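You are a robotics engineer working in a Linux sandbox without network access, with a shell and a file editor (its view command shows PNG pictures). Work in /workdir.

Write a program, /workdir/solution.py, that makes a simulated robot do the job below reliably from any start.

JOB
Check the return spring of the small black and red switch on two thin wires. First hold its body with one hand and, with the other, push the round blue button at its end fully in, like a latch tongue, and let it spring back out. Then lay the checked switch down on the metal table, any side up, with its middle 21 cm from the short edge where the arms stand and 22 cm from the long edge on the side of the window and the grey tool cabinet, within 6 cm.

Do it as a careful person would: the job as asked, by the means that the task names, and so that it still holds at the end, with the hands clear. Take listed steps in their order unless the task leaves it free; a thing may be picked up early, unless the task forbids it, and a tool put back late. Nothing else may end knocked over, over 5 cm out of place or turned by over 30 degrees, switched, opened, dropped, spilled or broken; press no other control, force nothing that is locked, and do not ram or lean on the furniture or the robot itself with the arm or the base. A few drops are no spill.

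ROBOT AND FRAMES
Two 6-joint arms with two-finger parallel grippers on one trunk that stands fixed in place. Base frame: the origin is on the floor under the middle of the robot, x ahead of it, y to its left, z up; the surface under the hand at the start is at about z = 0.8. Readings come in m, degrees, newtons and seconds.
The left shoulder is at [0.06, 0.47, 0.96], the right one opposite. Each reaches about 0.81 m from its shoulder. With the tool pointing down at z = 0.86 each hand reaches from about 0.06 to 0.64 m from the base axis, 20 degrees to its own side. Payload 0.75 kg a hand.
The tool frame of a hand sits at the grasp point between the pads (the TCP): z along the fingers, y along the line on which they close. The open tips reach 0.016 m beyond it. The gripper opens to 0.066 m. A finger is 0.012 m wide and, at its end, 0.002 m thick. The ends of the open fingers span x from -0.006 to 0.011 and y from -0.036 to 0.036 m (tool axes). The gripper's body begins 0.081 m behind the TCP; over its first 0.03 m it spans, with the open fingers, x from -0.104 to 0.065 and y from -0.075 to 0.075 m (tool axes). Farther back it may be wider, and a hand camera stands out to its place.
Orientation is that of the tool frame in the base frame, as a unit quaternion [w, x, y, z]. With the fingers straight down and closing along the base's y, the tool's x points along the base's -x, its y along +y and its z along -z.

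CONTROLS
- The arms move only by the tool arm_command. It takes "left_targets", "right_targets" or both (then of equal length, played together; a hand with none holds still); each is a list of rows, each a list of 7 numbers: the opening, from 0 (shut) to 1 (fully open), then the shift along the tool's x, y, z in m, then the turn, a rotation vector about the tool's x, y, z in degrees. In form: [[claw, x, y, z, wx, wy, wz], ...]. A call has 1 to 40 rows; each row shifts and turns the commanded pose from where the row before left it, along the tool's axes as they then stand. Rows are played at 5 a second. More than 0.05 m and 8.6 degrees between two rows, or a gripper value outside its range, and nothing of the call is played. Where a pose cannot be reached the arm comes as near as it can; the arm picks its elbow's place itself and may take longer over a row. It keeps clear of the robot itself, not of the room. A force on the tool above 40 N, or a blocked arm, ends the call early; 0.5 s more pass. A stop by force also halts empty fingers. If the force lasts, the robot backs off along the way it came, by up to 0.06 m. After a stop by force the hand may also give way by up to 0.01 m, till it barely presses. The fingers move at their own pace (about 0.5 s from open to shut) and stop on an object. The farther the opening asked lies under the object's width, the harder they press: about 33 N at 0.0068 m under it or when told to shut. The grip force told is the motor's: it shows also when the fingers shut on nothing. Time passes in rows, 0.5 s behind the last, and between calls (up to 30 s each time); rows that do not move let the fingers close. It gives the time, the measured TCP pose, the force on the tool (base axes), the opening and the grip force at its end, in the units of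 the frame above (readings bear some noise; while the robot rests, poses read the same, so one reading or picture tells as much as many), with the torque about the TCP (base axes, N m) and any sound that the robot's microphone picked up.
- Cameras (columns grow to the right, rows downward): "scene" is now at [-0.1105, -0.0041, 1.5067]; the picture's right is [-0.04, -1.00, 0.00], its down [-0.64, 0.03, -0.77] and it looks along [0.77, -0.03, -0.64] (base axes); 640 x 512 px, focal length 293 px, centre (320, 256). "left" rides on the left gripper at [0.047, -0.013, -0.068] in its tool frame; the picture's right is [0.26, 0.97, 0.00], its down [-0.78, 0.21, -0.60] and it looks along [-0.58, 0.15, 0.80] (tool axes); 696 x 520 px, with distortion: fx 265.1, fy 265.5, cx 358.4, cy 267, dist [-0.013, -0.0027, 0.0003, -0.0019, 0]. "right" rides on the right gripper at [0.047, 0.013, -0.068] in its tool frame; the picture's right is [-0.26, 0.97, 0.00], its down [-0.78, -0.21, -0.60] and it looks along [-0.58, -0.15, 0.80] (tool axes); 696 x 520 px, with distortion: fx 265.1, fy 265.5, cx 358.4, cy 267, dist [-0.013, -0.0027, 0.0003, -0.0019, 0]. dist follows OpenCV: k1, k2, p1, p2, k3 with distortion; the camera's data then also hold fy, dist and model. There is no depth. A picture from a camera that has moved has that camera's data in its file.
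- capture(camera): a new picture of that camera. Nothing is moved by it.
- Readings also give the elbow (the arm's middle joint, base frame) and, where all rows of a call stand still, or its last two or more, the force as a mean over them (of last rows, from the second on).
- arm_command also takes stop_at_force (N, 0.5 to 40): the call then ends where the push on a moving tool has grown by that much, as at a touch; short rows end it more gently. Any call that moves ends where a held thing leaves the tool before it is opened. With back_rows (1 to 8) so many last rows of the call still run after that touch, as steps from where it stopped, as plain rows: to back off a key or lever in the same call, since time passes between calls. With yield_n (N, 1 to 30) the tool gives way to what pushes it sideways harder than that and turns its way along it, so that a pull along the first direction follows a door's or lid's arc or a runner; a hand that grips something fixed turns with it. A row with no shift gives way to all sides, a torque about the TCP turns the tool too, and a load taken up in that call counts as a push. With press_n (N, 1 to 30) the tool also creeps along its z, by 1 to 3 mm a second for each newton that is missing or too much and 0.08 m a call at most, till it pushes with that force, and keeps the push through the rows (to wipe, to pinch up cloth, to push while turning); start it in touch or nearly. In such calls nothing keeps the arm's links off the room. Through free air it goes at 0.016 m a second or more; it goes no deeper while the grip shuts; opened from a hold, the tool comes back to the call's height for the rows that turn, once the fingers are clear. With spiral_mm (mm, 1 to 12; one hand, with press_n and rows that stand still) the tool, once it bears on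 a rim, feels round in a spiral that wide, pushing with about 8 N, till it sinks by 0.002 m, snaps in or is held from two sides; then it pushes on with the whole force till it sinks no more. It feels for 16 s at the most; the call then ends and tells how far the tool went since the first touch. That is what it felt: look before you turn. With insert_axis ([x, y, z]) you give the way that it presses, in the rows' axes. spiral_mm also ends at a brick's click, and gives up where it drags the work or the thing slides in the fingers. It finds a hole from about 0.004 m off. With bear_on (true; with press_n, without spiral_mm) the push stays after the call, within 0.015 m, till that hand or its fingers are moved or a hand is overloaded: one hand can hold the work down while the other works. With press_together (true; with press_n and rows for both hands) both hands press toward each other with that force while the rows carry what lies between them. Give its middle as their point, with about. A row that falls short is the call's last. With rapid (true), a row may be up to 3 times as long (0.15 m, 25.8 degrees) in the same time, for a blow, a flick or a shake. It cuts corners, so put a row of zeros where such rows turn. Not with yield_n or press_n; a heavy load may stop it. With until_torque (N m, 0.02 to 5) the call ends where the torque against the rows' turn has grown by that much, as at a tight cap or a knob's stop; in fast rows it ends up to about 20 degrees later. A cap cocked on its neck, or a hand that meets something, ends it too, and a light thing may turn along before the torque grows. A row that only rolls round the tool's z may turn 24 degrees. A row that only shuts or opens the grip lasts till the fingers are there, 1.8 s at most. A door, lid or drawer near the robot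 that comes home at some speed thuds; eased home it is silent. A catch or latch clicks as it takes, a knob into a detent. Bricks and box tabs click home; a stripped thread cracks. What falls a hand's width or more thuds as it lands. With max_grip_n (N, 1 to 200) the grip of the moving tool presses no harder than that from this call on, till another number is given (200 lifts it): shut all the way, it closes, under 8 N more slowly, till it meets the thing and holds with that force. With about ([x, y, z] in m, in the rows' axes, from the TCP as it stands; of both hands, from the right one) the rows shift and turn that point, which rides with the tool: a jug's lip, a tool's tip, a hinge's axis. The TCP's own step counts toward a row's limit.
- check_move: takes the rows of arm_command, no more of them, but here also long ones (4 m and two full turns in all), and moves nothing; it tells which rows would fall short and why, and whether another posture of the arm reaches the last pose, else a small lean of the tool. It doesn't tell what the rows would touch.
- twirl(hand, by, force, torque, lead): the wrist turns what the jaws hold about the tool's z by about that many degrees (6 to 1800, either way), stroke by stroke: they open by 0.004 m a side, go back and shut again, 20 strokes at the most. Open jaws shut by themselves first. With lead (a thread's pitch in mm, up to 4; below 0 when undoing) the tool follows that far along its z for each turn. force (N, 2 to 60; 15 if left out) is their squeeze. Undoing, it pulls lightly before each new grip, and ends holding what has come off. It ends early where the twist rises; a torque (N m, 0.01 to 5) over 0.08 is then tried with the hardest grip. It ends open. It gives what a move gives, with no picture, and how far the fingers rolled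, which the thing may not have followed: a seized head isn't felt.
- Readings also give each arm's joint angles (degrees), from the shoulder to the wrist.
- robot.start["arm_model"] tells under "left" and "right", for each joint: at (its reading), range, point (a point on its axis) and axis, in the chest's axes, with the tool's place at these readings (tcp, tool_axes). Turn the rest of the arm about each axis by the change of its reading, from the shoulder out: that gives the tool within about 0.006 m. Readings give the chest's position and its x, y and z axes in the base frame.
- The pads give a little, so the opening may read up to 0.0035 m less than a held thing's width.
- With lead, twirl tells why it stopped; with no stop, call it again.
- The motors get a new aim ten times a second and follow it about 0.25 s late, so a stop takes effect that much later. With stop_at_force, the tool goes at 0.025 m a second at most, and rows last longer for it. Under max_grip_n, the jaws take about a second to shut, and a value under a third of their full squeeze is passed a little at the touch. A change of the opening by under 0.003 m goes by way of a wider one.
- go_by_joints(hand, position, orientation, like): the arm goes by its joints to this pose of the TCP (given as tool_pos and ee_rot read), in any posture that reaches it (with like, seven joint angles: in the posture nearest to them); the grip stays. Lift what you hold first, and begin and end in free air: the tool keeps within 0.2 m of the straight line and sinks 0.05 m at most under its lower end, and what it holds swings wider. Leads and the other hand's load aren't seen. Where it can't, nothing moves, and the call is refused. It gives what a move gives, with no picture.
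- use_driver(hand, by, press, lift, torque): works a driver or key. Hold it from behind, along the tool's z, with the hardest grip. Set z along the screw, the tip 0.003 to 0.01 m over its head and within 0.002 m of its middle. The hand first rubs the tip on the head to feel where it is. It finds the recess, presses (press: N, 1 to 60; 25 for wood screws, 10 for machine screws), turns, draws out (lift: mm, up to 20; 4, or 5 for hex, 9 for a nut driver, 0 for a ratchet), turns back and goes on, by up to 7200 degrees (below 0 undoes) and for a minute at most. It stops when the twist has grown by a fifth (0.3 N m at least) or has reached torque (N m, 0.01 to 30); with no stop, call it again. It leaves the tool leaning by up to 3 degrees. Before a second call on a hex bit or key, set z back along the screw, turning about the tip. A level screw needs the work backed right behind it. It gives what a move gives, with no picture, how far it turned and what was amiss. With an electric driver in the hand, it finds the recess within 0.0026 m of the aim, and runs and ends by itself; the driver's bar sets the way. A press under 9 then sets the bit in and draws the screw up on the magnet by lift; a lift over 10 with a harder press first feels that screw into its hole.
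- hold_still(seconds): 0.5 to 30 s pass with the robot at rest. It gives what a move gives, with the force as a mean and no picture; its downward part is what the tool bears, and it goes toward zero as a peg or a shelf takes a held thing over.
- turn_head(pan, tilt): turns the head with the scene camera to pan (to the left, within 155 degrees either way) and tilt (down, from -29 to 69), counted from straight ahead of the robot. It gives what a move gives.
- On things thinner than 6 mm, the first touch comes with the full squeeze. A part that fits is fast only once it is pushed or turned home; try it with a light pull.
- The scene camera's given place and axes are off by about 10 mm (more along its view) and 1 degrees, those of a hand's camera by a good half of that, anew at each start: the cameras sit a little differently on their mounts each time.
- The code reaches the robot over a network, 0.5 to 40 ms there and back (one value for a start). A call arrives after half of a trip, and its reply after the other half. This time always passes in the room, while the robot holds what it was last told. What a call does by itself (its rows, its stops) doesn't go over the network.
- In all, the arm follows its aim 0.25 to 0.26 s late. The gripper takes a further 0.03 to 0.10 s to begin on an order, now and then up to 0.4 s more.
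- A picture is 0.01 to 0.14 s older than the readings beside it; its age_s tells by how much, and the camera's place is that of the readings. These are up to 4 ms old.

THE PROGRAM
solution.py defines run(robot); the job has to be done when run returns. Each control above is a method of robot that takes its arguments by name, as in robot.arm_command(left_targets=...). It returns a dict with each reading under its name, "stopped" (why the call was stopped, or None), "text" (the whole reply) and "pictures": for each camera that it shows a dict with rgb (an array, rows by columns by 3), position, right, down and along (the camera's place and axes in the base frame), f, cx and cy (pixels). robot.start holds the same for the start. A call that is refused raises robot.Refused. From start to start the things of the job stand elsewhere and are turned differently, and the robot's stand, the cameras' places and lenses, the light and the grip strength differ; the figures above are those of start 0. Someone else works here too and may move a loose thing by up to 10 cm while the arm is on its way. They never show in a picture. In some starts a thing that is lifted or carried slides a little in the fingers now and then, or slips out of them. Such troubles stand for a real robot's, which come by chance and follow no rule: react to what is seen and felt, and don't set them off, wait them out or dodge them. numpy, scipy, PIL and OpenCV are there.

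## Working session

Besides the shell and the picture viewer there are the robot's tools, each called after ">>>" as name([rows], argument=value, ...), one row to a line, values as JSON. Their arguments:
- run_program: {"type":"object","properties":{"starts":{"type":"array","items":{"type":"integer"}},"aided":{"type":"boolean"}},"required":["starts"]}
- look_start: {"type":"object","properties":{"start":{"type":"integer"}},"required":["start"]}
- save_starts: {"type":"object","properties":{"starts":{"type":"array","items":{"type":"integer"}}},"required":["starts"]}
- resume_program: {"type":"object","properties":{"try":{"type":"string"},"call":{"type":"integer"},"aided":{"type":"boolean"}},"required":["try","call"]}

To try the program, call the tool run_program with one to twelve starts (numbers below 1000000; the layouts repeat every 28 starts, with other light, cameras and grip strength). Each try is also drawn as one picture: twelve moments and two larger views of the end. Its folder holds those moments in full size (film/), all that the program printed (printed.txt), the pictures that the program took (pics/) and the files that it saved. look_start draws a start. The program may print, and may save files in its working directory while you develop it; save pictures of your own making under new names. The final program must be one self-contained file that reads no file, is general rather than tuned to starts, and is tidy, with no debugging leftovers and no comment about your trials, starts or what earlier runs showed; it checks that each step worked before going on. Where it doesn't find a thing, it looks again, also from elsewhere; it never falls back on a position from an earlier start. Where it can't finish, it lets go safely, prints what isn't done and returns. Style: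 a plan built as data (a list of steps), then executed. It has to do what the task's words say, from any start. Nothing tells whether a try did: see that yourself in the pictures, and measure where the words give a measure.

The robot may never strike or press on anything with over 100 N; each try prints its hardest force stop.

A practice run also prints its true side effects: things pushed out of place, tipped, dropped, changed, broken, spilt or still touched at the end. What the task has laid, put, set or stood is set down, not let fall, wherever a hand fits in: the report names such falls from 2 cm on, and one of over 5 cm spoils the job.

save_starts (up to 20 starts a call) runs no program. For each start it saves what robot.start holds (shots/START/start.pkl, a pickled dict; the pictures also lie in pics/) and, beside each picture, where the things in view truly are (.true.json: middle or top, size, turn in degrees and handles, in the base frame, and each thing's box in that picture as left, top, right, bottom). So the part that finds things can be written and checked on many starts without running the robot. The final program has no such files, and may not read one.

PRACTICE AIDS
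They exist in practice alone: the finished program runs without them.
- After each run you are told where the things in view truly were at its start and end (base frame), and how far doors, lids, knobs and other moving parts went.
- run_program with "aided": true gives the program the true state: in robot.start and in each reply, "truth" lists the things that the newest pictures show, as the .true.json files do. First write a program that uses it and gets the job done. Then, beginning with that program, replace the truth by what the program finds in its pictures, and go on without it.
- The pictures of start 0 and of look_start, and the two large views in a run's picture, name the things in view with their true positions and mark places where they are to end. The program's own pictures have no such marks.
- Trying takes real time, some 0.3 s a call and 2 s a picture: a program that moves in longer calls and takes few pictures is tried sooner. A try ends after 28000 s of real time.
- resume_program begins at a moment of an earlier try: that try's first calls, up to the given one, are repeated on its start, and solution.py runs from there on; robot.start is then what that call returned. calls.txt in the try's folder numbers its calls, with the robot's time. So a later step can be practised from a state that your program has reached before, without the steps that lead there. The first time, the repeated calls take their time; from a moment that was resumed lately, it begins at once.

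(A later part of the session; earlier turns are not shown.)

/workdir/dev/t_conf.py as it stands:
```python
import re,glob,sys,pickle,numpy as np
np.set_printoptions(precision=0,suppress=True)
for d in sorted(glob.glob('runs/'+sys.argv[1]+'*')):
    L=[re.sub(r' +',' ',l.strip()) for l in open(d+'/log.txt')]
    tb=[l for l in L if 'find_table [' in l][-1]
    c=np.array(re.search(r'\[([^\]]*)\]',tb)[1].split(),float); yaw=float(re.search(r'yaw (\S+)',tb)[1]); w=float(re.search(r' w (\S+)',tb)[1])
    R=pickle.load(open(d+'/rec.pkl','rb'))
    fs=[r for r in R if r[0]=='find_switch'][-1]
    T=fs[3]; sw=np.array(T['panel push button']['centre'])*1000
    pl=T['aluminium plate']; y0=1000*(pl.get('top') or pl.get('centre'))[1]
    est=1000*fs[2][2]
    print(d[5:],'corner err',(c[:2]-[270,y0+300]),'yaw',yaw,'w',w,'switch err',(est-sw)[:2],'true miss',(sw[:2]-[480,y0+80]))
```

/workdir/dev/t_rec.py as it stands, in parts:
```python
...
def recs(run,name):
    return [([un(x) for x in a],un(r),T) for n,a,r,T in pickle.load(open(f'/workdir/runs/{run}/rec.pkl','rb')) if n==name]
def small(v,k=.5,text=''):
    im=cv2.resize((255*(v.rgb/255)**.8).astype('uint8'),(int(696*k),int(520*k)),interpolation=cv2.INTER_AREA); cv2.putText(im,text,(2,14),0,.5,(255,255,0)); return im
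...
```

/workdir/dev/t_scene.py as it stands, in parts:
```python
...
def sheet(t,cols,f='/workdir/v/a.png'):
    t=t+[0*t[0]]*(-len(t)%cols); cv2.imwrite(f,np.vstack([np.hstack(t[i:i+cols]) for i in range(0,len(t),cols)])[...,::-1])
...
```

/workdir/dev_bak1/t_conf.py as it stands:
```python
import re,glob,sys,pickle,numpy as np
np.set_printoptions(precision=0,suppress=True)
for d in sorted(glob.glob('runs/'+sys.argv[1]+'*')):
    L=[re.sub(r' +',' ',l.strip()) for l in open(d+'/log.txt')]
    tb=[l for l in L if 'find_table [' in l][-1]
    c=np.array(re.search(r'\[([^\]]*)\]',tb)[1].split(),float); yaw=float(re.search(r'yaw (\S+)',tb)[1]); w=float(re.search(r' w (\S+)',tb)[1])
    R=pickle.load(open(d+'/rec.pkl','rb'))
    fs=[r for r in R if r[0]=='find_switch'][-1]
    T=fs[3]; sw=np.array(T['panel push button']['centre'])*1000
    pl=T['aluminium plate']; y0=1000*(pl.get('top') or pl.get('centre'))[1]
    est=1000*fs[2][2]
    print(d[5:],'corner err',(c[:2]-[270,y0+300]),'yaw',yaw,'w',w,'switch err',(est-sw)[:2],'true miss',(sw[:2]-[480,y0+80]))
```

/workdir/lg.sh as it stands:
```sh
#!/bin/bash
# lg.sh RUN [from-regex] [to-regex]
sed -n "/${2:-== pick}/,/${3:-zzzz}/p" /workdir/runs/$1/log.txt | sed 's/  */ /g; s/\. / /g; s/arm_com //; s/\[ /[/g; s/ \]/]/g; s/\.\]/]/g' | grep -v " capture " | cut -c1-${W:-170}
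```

>>> run_program(starts=[3,31,59,12,14,6,8,0], aided=true)

```text
start 3: the program ran to its end; ended at 172 s after 121 calls; force stops 0; side effects: none; picture: runs/011_start3/film.png
truly, at the start (base frame, m): panel push button middle [0.567, 0.024, 0.817], turned 94.0 degrees; aluminium plate top [0.4, 0.15, 0.8], turned 90.0 degrees; felt pen cap middle [0.371, 0.273, 0.806], turned 37.0 degrees; slim felt pen middle [0.336, 0.318, 0.806], turned 37.0 degrees; screwdriver middle [0.327, -0.197, 0.808], turned -54.0 degrees; paper slip middle [0.373, 0.123, 0.8], its own corners [[0.407, 0.08, 0.8], [0.4, 0.17, 0.8], [0.34, 0.165, 0.8], [0.347, 0.076, 0.8]], 100% lying open; ruler middle [0.5, -0.13, 0.801], turned -180.0 degrees; pendant cable middle [0.518, 0.081, 0.729]
truly, at the end (base frame, m): panel push button middle [0.497, 0.225, 0.817], turned -45.0 degrees; aluminium plate top [0.4, 0.15, 0.8], turned 90.0 degrees; slim felt pen middle [0.336, 0.318, 0.806], turned 37.0 degrees; felt pen cap middle [0.371, 0.273, 0.806], turned 37.0 degrees; screwdriver middle [0.327, -0.197, 0.808], turned -54.0 degrees; button wire middle [0.514, 0.185, 0.807]
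truly, parts that move: blue button slides from 0 (shut) to 4 (open) mm: 2.9 at the start, -0 to 4 on the way, -0 at the end; emergency stop button slides from 0 (shut) to 5 (open) mm: 0 at the start, 0 to 0 on the way, 0 at the end; pendant minus key slides from 0 (shut) to 2 (open) mm: -0 at the start, -0 to -0 on the way, -0 at the end
Done: the button went fully in and sprang back, and the switch lies at its place.

start 31: the program ran to its end; ended at 184 s after 144 calls; force stops 1, the hardest at 40 N; side effects: none; picture: runs/011_start31/film.png
truly, at the start (base frame, m): panel push button middle [0.567, 0.024, 0.817], turned 94.0 degrees; blue button middle [0.566, 0.057, 0.816], slid to 0.0029 (shut 0.0, open 0.004); aluminium plate top [0.4, 0.15, 0.8], turned 90.0 degrees; screwdriver middle [0.327, -0.197, 0.808], turned -54.0 degrees; felt pen cap middle [0.371, 0.273, 0.806], turned 37.0 degrees; slim felt pen middle [0.336, 0.318, 0.806], turned 37.0 degrees; ruler middle [0.5, -0.13, 0.801], turned 180.0 degrees; paper slip middle [0.373, 0.122, 0.8], its own corners [[0.407, 0.08, 0.8], [0.4, 0.169, 0.8], [0.34, 0.165, 0.8], [0.347, 0.075, 0.8]], 100% lying open; pendant cable middle [0.518, 0.081, 0.729]; folded cardboard strip middle [0.759, -0.141, 0.852], turned 93.0 degrees
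truly, at the end (base frame, m): panel push button middle [0.497, 0.224, 0.817], turned -38.0 degrees; aluminium plate top [0.4, 0.15, 0.8], turned 90.0 degrees; slim felt pen middle [0.336, 0.318, 0.806], turned 37.0 degrees; felt pen cap middle [0.371, 0.273, 0.806], turned 37.0 degrees; screwdriver middle [0.327, -0.197, 0.808], turned -54.0 degrees; button wire middle [0.524, 0.188, 0.828]; button wire middle [0.512, 0.179, 0.81]
truly, parts that move: blue button slides from 0 (shut) to 4 (open) mm: 2.9 at the start, -0 to 4 on the way, -0 at the end; emergency stop button slides from 0 (shut) to 5 (open) mm: 0 at the start, 0 to 0 on the way, 0 at the end; pendant stop key slides from 0 (shut) to 2 (open) mm: -0 at the start, -0 to -0 on the way, -0 at the end
Done: the button went fully in and sprang back, and the switch lies at its place.

start 59: the program ran to its end; ended at 147 s after 113 calls; force stops 1, the hardest at 40 N; side effects: none; picture: runs/011_start59/film.png
truly, at the start (base frame, m): panel push button middle [0.567, 0.024, 0.817], turned 94.0 degrees; aluminium plate top [0.4, 0.15, 0.8], turned 90.0 degrees; felt pen cap middle [0.371, 0.273, 0.806], turned 37.0 degrees; slim felt pen middle [0.336, 0.318, 0.806], turned 37.0 degrees; paper slip middle [0.373, 0.122, 0.8], its own corners [[0.407, 0.08, 0.8], [0.4, 0.169, 0.8], [0.34, 0.165, 0.8], [0.347, 0.075, 0.8]], 100% lying open; button wire middle [0.573, 0.073, 0.814]; button wire middle [0.581, 0.063, 0.807]; pendant cable middle [0.518, 0.081, 0.729]
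truly, at the end (base frame, m): panel push button middle [0.489, 0.212, 0.817], turned -43.0 degrees; aluminium plate top [0.4, 0.15, 0.8], turned 90.0 degrees; slim felt pen middle [0.336, 0.318, 0.806], turned 37.0 degrees; felt pen cap middle [0.371, 0.273, 0.806], turned 37.0 degrees; screwdriver middle [0.327, -0.197, 0.808], turned -54.0 degrees; button wire middle [0.52, 0.179, 0.813]
truly, parts that move: blue button slides from 0 (shut) to 4 (open) mm: -0 at the start, -0 to 4 on the way, -0 at the end
Done: the button went fully in and sprang back, and the switch lies at its place.

start 12: the program ran to its end; ended at 78 s after 62 calls; force stops 0; side effects: none; picture: runs/011_start12/film.png
truly, at the start (base frame, m): panel push button middle [0.497, 0.074, 0.817], turned 84.0 degrees; blue button middle [0.502, 0.11, 0.816], slid to -0.0 (shut 0.0, open 0.004); aluminium plate top [0.4, 0.1, 0.8], turned 90.0 degrees; felt pen cap middle [0.371, 0.223, 0.806], turned 37.0 degrees; slim felt pen middle [0.336, 0.268, 0.806], turned 37.0 degrees; paper slip middle [0.373, 0.072, 0.8], its own corners [[0.407, 0.03, 0.8], [0.4, 0.119, 0.8], [0.34, 0.115, 0.8], [0.347, 0.025, 0.8]], 100% lying open; screwdriver middle [0.327, -0.247, 0.808], turned -54.0 degrees; button wire middle [0.503, 0.079, 0.815]; button wire middle [0.559, 0.05, 0.804]; ruler middle [0.5, -0.18, 0.801], turned 180.0 degrees; pendant cable middle [0.521, 0.028, 0.729]
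truly, at the end (base frame, m): panel push button middle [0.48, 0.151, 0.819], turned -70.0 degrees; blue button middle [0.491, 0.117, 0.816], slid to -0.0 (shut 0.0, open 0.004); aluminium plate top [0.4, 0.1, 0.8], turned 90.0 degrees; slim felt pen middle [0.336, 0.268, 0.806], turned 37.0 degrees; screwdriver middle [0.327, -0.247, 0.808], turned -54.0 degrees; felt pen cap middle [0.371, 0.223, 0.806], turned 37.0 degrees; ruler middle [0.5, -0.18, 0.801], turned 180.0 degrees
truly, parts that move: blue button slides from 0 (shut) to 4 (open) mm: -0 at the start, -0 to 4 on the way, -0 at the end
Done: the button went fully in and sprang back, and the switch lies at its place.

start 14: the program ran to its end; ended at 80 s after 65 calls; force stops 0; side effects: none; picture: runs/011_start14/film.png
truly, at the start (base frame, m): panel push button middle [0.581, 0.229, 0.817], turned -31.0 degrees; aluminium plate top [0.4, 0.1, 0.8], turned 90.0 degrees; screwdriver middle [0.327, -0.247, 0.808], turned -54.0 degrees; ruler middle [0.5, -0.18, 0.801], turned -180.0 degrees; paper slip middle [0.373, 0.073, 0.8], its own corners [[0.407, 0.03, 0.8], [0.4, 0.12, 0.8], [0.34, 0.115, 0.8], [0.347, 0.026, 0.8]], 100% lying open; pendant cable middle [0.521, 0.029, 0.729]; felt pen cap middle [0.371, 0.223, 0.806], turned 37.0 degrees
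truly, at the end (base frame, m): panel push button middle [0.486, 0.178, 0.817], turned -12.0 degrees; aluminium plate top [0.4, 0.1, 0.8], turned 90.0 degrees; slim felt pen middle [0.336, 0.268, 0.806], turned 37.0 degrees; screwdriver middle [0.327, -0.247, 0.808], turned -54.0 degrees; felt pen cap middle [0.371, 0.223, 0.806], turned 37.0 degrees; ruler middle [0.5, -0.18, 0.801], turned -180.0 degrees
truly, parts that move: emergency stop button slides from 0 (shut) to 5 (open) mm: 0 at the start, 0 to 0 on the way, 0 at the end; pendant minus key slides from 0 (shut) to 2 (open) mm: -0 at the start, -0 to -0 on the way, -0 at the end; pendant run key slides from 0 (shut) to 2 (open) mm: -0 at the start, -0 to -0 on the way, -0 at the end; blue button slides from 0 (shut) to 4 (open) mm: -0 at the start, -0 to 4 on the way, -0 at the end
Done: the button went fully in and sprang back, and the switch lies at its place.

start 6: the program ran to its end; ended at 90 s after 68 calls; force stops 0; side effects: none; picture: runs/011_start6/film.png
truly, at the start (base frame, m): panel push button middle [0.614, -0.189, 0.819], turned 72.0 degrees; aluminium plate top [0.4, -0.1, 0.8], turned 90.0 degrees; slim felt pen middle [0.336, 0.068, 0.806], turned 37.0 degrees; felt pen cap middle [0.371, 0.023, 0.806], turned 37.0 degrees; paper slip middle [0.374, -0.127, 0.8], its own corners [[0.407, -0.17, 0.8], [0.4, -0.08, 0.8], [0.34, -0.085, 0.8], [0.347, -0.174, 0.8]], 100% lying open; screwdriver middle [0.327, -0.447, 0.808], turned -54.0 degrees; ruler middle [0.5, -0.38, 0.801], turned -180.0 degrees; button wire middle [0.578, -0.159, 0.813]; button wire middle [0.611, -0.157, 0.807]; pendant cable middle [0.521, -0.171, 0.729]
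truly, at the end (base frame, m): panel push button middle [0.501, -0.041, 0.82], turned -3.0 degrees; blue button middle [0.537, -0.045, 0.818], slid to -0.0 (shut 0.0, open 0.004); aluminium plate top [0.4, -0.1, 0.8], turned 90.0 degrees; screwdriver middle [0.327, -0.447, 0.808], turned -54.0 degrees; ruler middle [0.5, -0.38, 0.801], turned -180.0 degrees; paper slip middle [0.374, -0.127, 0.8], its own corners [[0.407, -0.17, 0.8], [0.4, -0.08, 0.8], [0.34, -0.085, 0.8], [0.347, -0.174, 0.8]], 100% lying open
truly, parts that move: blue button slides from 0 (shut) to 4 (open) mm: -0 at the start, -0 to 4 on the way, -0 at the end
Done: the button went fully in and sprang back, and the switch lies at its place.

start 8: the program ran to its end; ended at 89 s after 65 calls; force stops 0; side effects: none; picture: runs/011_start8/film.png
truly, at the start (base frame, m): panel push button middle [0.636, -0.165, 0.818], turned 91.0 degrees; aluminium plate top [0.4, -0.1, 0.8], turned 90.0 degrees; felt pen cap middle [0.371, 0.023, 0.806], turned 37.0 degrees; slim felt pen middle [0.336, 0.068, 0.806], turned 37.0 degrees; paper slip middle [0.373, -0.128, 0.8], its own corners [[0.407, -0.17, 0.8], [0.4, -0.081, 0.8], [0.34, -0.085, 0.8], [0.347, -0.175, 0.8]], 100% lying open; ruler middle [0.5, -0.38, 0.801], turned 180.0 degrees; screwdriver middle [0.327, -0.447, 0.808], turned -54.0 degrees; button wire middle [0.586, -0.164, 0.811]; button wire middle [0.6, -0.156, 0.807]; pendant cable middle [0.521, -0.171, 0.729]; folded cardboard strip middle [0.759, -0.391, 0.852], turned 93.0 degrees
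truly, at the end (base frame, m): panel push button middle [0.515, -0.046, 0.82], turned -28.0 degrees; blue button middle [0.546, -0.064, 0.821], slid to -0.0 (shut 0.0, open 0.004); aluminium plate top [0.4, -0.1, 0.8], turned 90.0 degrees; screwdriver middle [0.327, -0.447, 0.808], turned -54.0 degrees; ruler middle [0.5, -0.38, 0.801], turned 180.0 degrees; paper slip middle [0.373, -0.128, 0.8], its own corners [[0.407, -0.17, 0.8], [0.4, -0.081, 0.8], [0.34, -0.085, 0.8], [0.347, -0.175, 0.8]], 100% lying open
truly, parts that move: blue button slides from 0 (shut) to 4 (open) mm: -0 at the start, -0 to 4 on the way, -0 at the end; emergency stop button slides from 0 (shut) to 5 (open) mm: 0 at the start, 0 to 0 on the way, 0 at the end
Done: the button went fully in and sprang back, and the switch lies at its place.

start 0: the program ran to its end; ended at 121 s after 90 calls; force stops 0; side effects: none; picture: runs/011_start0/film.png
truly, at the start (base frame, m): panel push button middle [0.577, -0.053, 0.817], turned 180.0 degrees; blue button middle [0.541, -0.051, 0.816], slid to -0.0 (shut 0.0, open 0.004); aluminium plate top [0.4, 0.1, 0.8], turned 90.0 degrees; paper slip middle [0.373, 0.072, 0.8], its own corners [[0.407, 0.03, 0.8], [0.4, 0.119, 0.8], [0.34, 0.115, 0.8], [0.347, 0.025, 0.8]], 100% lying open; felt pen cap middle [0.371, 0.223, 0.806], turned 37.0 degrees; slim felt pen middle [0.336, 0.268, 0.806], turned 37.0 degrees; screwdriver middle [0.327, -0.247, 0.808], turned -54.0 degrees; ruler middle [0.5, -0.18, 0.801], turned 180.0 degrees; button wire middle [0.592, 0.016, 0.816]; pendant cable middle [0.521, 0.028, 0.729]; button wire middle [0.615, 0.03, 0.807]
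truly, at the end (base frame, m): panel push button middle [0.489, 0.174, 0.817], turned 79.0 degrees; blue button middle [0.497, 0.209, 0.816], slid to -0.0 (shut 0.0, open 0.004); aluminium plate top [0.4, 0.1, 0.8], turned 90.0 degrees; slim felt pen middle [0.336, 0.268, 0.806], turned 37.0 degrees; screwdriver middle [0.327, -0.247, 0.808], turned -54.0 degrees; felt pen cap middle [0.371, 0.223, 0.806], turned 37.0 degrees; ruler middle [0.5, -0.18, 0.801], turned 180.0 degrees
truly, parts that move: blue button slides from 0 (shut) to 4 (open) mm: -0 at the start, -0 to 4 on the way, -0 at the end
Could not hold the switch's body: the switch is not where it was seen.
Done: the button went fully in and sprang back, and the switch lies at its place.
```

```bash
cd /workdir && ./st.sh 011; python3 dev/t_conf.py 011
```

```text
--- 011_start0
1.31(z+0) 
  fetch x... right f1 l-40 r0 s-0 c0.4/1.1 b -89/153>150/128 1.80(z-6) NONE TROUBLE 1.36(z+0) 
  fetch x... right f0 l-36 r0 s-0 c0.4/1.1 b -91/150>150/128 1.63(z-9) 1.51(z-5) H(-0,-4,3) 1.34(z+0) 
  check x... left f1 l5 r5 s-0 c0.1/2.3 b 149/132>129/103>-122/146 1.61(z-3) 1.52(z-2) H(-1,-1,-2) d0.0 d-0.1 PUSH <click@74> d0.1 H(1,1,-1) H(0,0,-0) 1.17(z+0) Fmax 37
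--- 011_start12
1.06(z+0) 
  check x.x. left f1 l0 r-5 s-0 c0.4/5.6 b -77/125>108/149>15/160 1.38(z-5) 1.50(z-2) H(1,-0,2) d0.2 d0.3 PUSH <click@47> d0.6 H(-0,-0,0) H(-1,-1,3) 1.17(z+0) Fmax 38
--- 011_start14
1.30(z+0) 
  check x... left f0 l10 r0 s-0 c0.0/5.3 b -69/159>139/114>-31/156 1.56(z-3) 1.50(z-2) H(-0,-2,-0) d0.2 d0.4 BNONE PUSH <click@49> d1.0 H(-0,-0,0) H(0,1,-1) 1.30(z+0) Fmax 30
--- 011_start3
1.19(z+0) 
  fetch xxxx left f1 l-40 r-5 s10 c0.9/3.0 b -1/156>-45/148 1.78(z-2) 1.60(z-3) 1.53(z-1) H(9,2,-10) 1.40(z+0) 
  check xxxx left f0 l10 r0 s-0 c0.0/5.9 b -20/124>127/155>-2/160 1.58(z-3) 
  check xxxx left f0 l10 r0 s-0 c0.0/5.4 b -1/119>127/155>-2/160 1.54(z-4) 
  check xxxx left f0 l10 r0 s-0 c0.0/6.3 b -41/149>127/155>-2/160 1.51(z-3) 
  check xxxx left f0 l10 r0 s-0 c0.0/6.0 b -38/154>127/155>-2/160 1.08(z-2) 
  check xxxx left f1 l25 r10 s-0 c0.9/7.0 b -41/152>155/171>-2/160 1.50(z-2) 
  fetch xxxx left f0 l-36 r5 s-10 c0.9/3.6 b -13/111>-45/148 1.52(z-4) 1.18(z-3) H(5,-2,-1) 1.38(z+0) 
  check xxxx left f0 l10 r0 s-0 c0.0/6.0 b -20/132>127/155>-2/160 1.57(z-5) 
  check xxxx left f0 l10 r0 s-0 c0.0/6.2 b -32/154>127/155>-2/160 1.54(z-3) 1.54(z-3) 1.54(z-3) 1.49(z-3) 1.49(z-2) H(6,-3,4) d-0.1 d0.2 PUSH <click@105> d0.5 H(-1,2,-0) H(3,-2,-3) 1.32(z+0) Fmax 37
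--- 011_start31
1.20(z+0) 
  fetch xxxx left f0 l-36 r-5 s-0 c0.6/2.4 b -4/152>-30/139 1.54(z-3) 1.45(z-2) H(-4,-2,1) 1.36(z+0) 
  check xxxx left f0 l10 r0 s-0 c0.0/6.0 b -17/143>127/155>-2/160 1.44(z-6) 
  check xxxx left f0 l10 r0 s-0 c0.0/5.9 b -26/147>127/155>-2/160 1.44(z-4) 
  check xxxx left f0 l10 r0 s-0 c0.0/6.2 b -39/158>127/155>-2/160 1.29(z-2) 
  check xxxx left f0 l20 r0 s-0 c0.1/6.5 b -45/169>127/155>-2/160 0.83(z-3) 
  check xxxx left f0 l20 r10 s-0 c0.6/7.0 b -46/172>127/155>-2/160 1.20(z-2) 
  fetch xxxx left f0 l24 r15 s10 c1.5/3.5 b -41/163>30/139 1.09(z-3) 1.34(z-3) H(4,-5,17) H(2,-3,6) 1.35(z+0) 
  check xxxx left f0 l10 r0 s-0 c0.0/5.4 b 26/141>127/155>-2/160 1.40(z-3) 1.42(z-2) <click,@71> H(3,-4,0) d0.2 d0.1 PUSH <click@87> STOP@88:r d0.7 d0.1 d-0.0 d4.6 PUSH <click@126> d0.6 H(-1,3,-3) H(1,-4,2) 1.30(z+0) Fmax 38
--- 011_start59
1.14(z+0) 
  fetch xxxx left f0 l-36 r-5 s-0 c0.6/2.7 b -7/151>-30/139 1.51(z-4) 1.41(z-3) H(0,-0,1) 1.24(z+0) 
  check xxxx left f0 l10 r0 s-0 c0.0/5.6 b -4/127>127/155>-2/160 1.52(z-3) 
  check xxxx left f0 l10 r0 s-0 c0.0/5.3 b 5/122>127/155>-2/160 1.60(z-4) 
  check xxxx left f0 l10 r0 s-0 c0.0/5.4 b -22/133>127/155>-2/160 1.34(z-3) 1.32(z-2) H(1,-2,-1) d0.0 d0.0 PUSH <click@69> STOP@70:r d-0.6 d-0.0 d-0.1 PUSH <click@95> d0.2 H(-5,1,2) H(1,-0,-2) 1.15(z+0) Fmax 37
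--- 011_start6
1.03(z+0) 
  check xxxx right f0 l25 r-5 s0 c0.3/7.6 b 21/119>-126/154>-31/161 1.54(z-5) 
  check xxxx right f0 l25 r0 s-0 c0.2/8.5 b 47/145>-126/154>-31/161 1.59(z-5) 1.44(z-4) H(1,-2,5) d0.2 d0.2 d4.9 PUSH <click@51> d0.4 H(0,1,-4) H(-2,2,1) 1.22(z+0) Fmax 36
--- 011_start8
1.10(z+0) 
  check xxxx right f1 l30 r-10 s-0 c1.9/9.8 b 47/144>-155/171>-31/161 1.55(z-7) 1.59(z-6) H(0,-2,5) d0.4 d0.0 PUSH <click@45> d-0.4 H(-1,1,1) H(-0,-0,-2) H(0,-0,1) 1.40(z+0) Fmax 38
011_start0 corner err [ 7. -3.] yaw 0.0 w 0.693 switch err [-3.  4.] true miss [ 9. -6.]
011_start12 corner err [-11. -24.] yaw 2.0 w 0.696 switch err [-14. -12.] true miss [  0. -29.]
011_start14 corner err [ 7. -2.] yaw 1.0 w 0.71 switch err [ 7. -0.] true miss [ 6. -2.]
011_start3 corner err [10. -8.] yaw 0.0 w 0.714 switch err [ 11. -13.] true miss [17. -5.]
011_start31 corner err [ -5. -11.] yaw 0.0 w 0.708 switch err [-10. -12.] true miss [17. -6.]
011_start59 corner err [  4. -14.] yaw 0.0 w 0.708 switch err [ -4. -17.] true miss [  9. -18.]
011_start6 corner err [  6. -10.] yaw 1.0 w 0.695 switch err [ 2. -4.] true miss [ 21. -21.]
011_start8 corner err [  4. -10.] yaw 1.0 w 0.701 switch err [ 4. -6.] true miss [ 35. -26.]
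```

```bash
cd /workdir && W=130 ./lg.sh 011_start3 '== set_down' '== check_spring' | grep -vE "^ err|errand" | head -48; echo; W=140 ./lg.sh 011_start8 '== set_down' | head -22; cd dev; python3 - <<'E'
from t_rec import *
ims=[]
R=recs('011_start0','find_switch'); ims+=[small(R[2][0][0],.62,'0 none')]
R=recs('011_start3','find_switch'); ims+=[small(R[i][0][0],.62,f'3 {R[i][0][0].n}') for i in (5,6,8)]
R=recs('011_start8','find_hold'); ims+=[small(R[i][0][0],.62,f'8 {R[i][0][0].n}') for i in (1,2)]
sheet(ims,3)
E
```

```text
== set_down
== carry
 31 44.2 left n17 [493.5 126.6 860.9] F[-20 8 0] o36.0 T[493, 126, 855] 42 5 B-0.0
 # find_hold moved [9.1 -0 2.3] swivel -10 now [497.4 131.2 854.7] yaw 50 pitch 10 roll -0 true [493 126 855] tilt 5 (0.2s)
 33 46.3 left n7 [491.4 122.2 826.1] F[-20 9 8] o36.0 T[490, 121, 821] 43 10 B-0.0
 34 47.5 left n3 [493.7 123.1 823.3] F[-2 6 11] o35.7 T[493, 122, 819] 44 4 B-0.0
 35 49.5 left n2 [495.4 125 822.9] F[13 -5 -0] o65.8 T[492, 127, 819] 34 6 B-0.0
 36 51.8 left n9 [508.8 144.5 962.1] F[-3 0 -7] o65.8 T[481, 140, 818] 24 4 B-0.0
== pick
 37 54.1 go_by_j left n0 [301.8 496.8 1044.9] F[11 0 6] o65.8 T[486, 154, 817] 11 0 B-0.0
 # find_switch 1.40 [500.3 142.5 817] yaw 12 pitch 0 roll 0 (0.3s)
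 39 56.9 go_by_j left n0 [489.9 143.9 951.8] F[-16 13 -4] o65.8 T[494, 160, 817] -14 0 B-0.0
 40 58.2 left n4 [497 141.3 884.4] F[3 -3 6] o65.8 T[504, 173, 818] -27 1 B-0.0
 # find_switch 1.58 [503.9 169.6 814] yaw -26 pitch 2 roll -2 (0.7s)
 42 61.0 left n5 [492.2 138.6 961.6] F[-1 1 -8] o65.8 T[528, 205, 817] -26 0
 43 62.3 go_by_j left n0 [495.5 172.9 936.2] F[19 -14 1] o65.8 T[540, 216, 817] -32 0
 44 63.6 left n4 [499.7 170.4 879.7] F[3 -2 6] o65.8 T[554, 227, 817] -38 0
 # find_switch 1.54 [555.8 219.5 812.9] yaw -37 pitch 0 roll -1 (0.5s)
 46 66.5 left n6 [496.1 173 960.7] F[-0 1 -8] o65.8 T[587, 232, 817] -61 0
 47 67.5 go_by_j left n0 [546.8 224.8 951.8] F[-19 9 -5] o65.8 T[590, 230, 817] -63 0
 48 69.0 left n5 [553.1 221.5 880] F[3 -3 5] o65.8 T[597, 229, 817] -66 0
 # find_switch 1.51 [597 225.5 813.7] yaw -65 pitch 1 roll -0 (0.5s)
 50 71.9 left n6 [549.8 224.4 959.4] F[-1 0 -9] o65.8 T[609, 219, 817] -82 0
 51 73.1 go_by_j left n0 [592.4 232.1 950.6] F[-28 10 -7] o65.8 T[618, 210, 817] -88 0
 52 74.4 left n4 [593.9 229.2 876.1] F[10 -3 5] o65.8 T[642, 199, 817] -94 0
 # find_switch 1.08 [640.3 196.6 815] yaw -94 pitch -2 roll -3 (0.6s)
 54 77.0 left n6 [591.9 233.5 962.3] F[-27 11 -8] o65.8 T[642, 180, 817] -119 0
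 55 79.6 go_by_j left n0 [632.1 225.7 949.8] F[-29 7 -6] o65.8 T[639, 173, 817] -128 0
 56 81.1 left n5 [634.5 218.5 875.7] F[6 -2 5] o65.8 T[635, 164, 817] -140 0
 # find_switch 1.50 [632.9 162.6 815] yaw -139 pitch -3 roll 5 (0.5s)
 58 86.3 left n7 [630.4 231.5 955.4] F[-29 8 -7] o65.8 T[629, 171, 817] -142 0
 59 89.6 go_by_j left n0 [598.7 148.2 951.1] F[-6 6 1] o65.8 T[628, 168, 817] -145 0
 60 91.1 left n5 [610.5 150.1 875.5] F[6 -5 5] o65.8 T[625, 168, 817] -147 0
 # find_switch 1.52 [624.4 165.7 812.7] yaw -148 pitch -2 roll 3 (0.6s)
 62 93.8 left n8 [619.1 162 826.5] F[-17 12 4] o65.8 T[622, 168, 817] -153 0 B-0.0
 # find_switch 1.18 [620.3 166.5 813.6] yaw -154 pitch -2 roll 3 (0.5s)
 64 95.3 left n2 [611.6 166.7 819.7] F[18 -14 -6] o65.8 T[616, 168, 817] -152 0
 65 96.6 left n3 [610.8 165.8 820.3] F[7 -5 0] o35.3 T[617, 167, 817] -158 0
== set_down
== carry
 66 105.1 left n40 [501.4 134.8 854.8] F[-11 5 1] o35.3 T[498, 134, 851] 45 11
 67 106.4 left n4 [495.7 131.9 854.6] F[1 -0 3] o35.3 T[492, 131, 852] 55 3
 # find_hold moved [5 0 -2] swivel -1 now [492.9 128.7 846.9] yaw 50 pitch 1 roll 1 true [492 131 852] tilt 3 (0.2s)
 69 108.3 left n6 [491.8 127.6 820.5] F[5 -2 6] o35.3 T[488, 126, 818] 55 4
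 70 109.9 left n2 [491.9 127.7 820.4] F[6 -4 2] o66.1 T[479, 131, 817] 44 0
 71 112.2 left n9 [505 138.9 965.2] F[-28 12 -5] o66.1 T[476, 143, 817] 30 1
== pick
 72 114.5 go_by_j left n0 [301.9 497.1 1045.2] F[12 -0 6] o66.1 T[477, 149, 817] 16 0

== set_down
== carry
 54 75.7 right n40 [495.3 -44.9 849.6] F[24 29 -3] o35.0 T[500, -51, 841] -43 19 B-0.0
 55 77.7 right n7 [496.1 -47.6 844.8] F[21 20 -6] o35.0 T[502, -54, 836] -17 4 B-0.0
 err [7.2 -12.2 -13.9] 2.1 lead [1.3 -3.5 0.1 0.2 -0.5 -0.7]
 # find_hold moved [-0 -0 -0.4] swivel -2 now [504.7 -50.3 837.6] yaw -16 pitch 2 roll -2 true [502 -54 836] tilt 4 (0.2s)
 57 79.9 right n7 [501 -48.3 857.9] F[20 25 -5] o35.0 T[507, -54, 850] -16 6 B-0.0
 err [2.1 -2.8 -1.6] 0.3 lead [0.3 -3.1 -0.4 0.4 0 -0.6]
 # find_hold moved [0.1 0 -0.2] swivel 1 now [509.5 -50.6 850.2] yaw -15 pitch -1 roll 0 true [507 -54 850] tilt 6 (0.2s)
 59 82.0 right n7 [502.3 -44.7 827.3] F[3 1 10] o35.0 T[509, -52, 819] -16 6 B-0.0
 err [3.6 0.7 10.3] 1.2 lead [0.5 -0 0.4 0.3 -0.6 -0]
 60 83.1 right n3 [502.8 -44.4 826.9] F[6 7 13] o35.0 T[509, -51, 819] -16 6 B-0.0
 err [4.1 1 13.9] 1.4 lead [0.5 0.3 0.4 0.8 -0.7 -0]
 61 84.7 right n2 [502.8 -44.9 827.1] F[-7 -10 0] o66.0 T[515, -46, 820] -28 9 B-0.0
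 62 87.1 right n9 [483.6 -37.7 962.5] F[-3 -6 -9] o66.0 T[515, -46, 820] -28 8 B-0.0
 err [-2.6 2.9 2.5] 0.7 lead [0 -2.8 -1.1 0.4 0.5 -0.4]
 63 89.1 go_by_j right n0 [303.7 -498.6 1045.6] F[13 -1 5] o66.0 T[515, -46, 820] -28 8 B-0.0
 # find_switch 1.40 [518.9 -51.9 817] yaw -27 pitch 0 roll 0 (0.3s)
PRINT Done: the button went fully in and sprang back, and the switch lies at its place.
```

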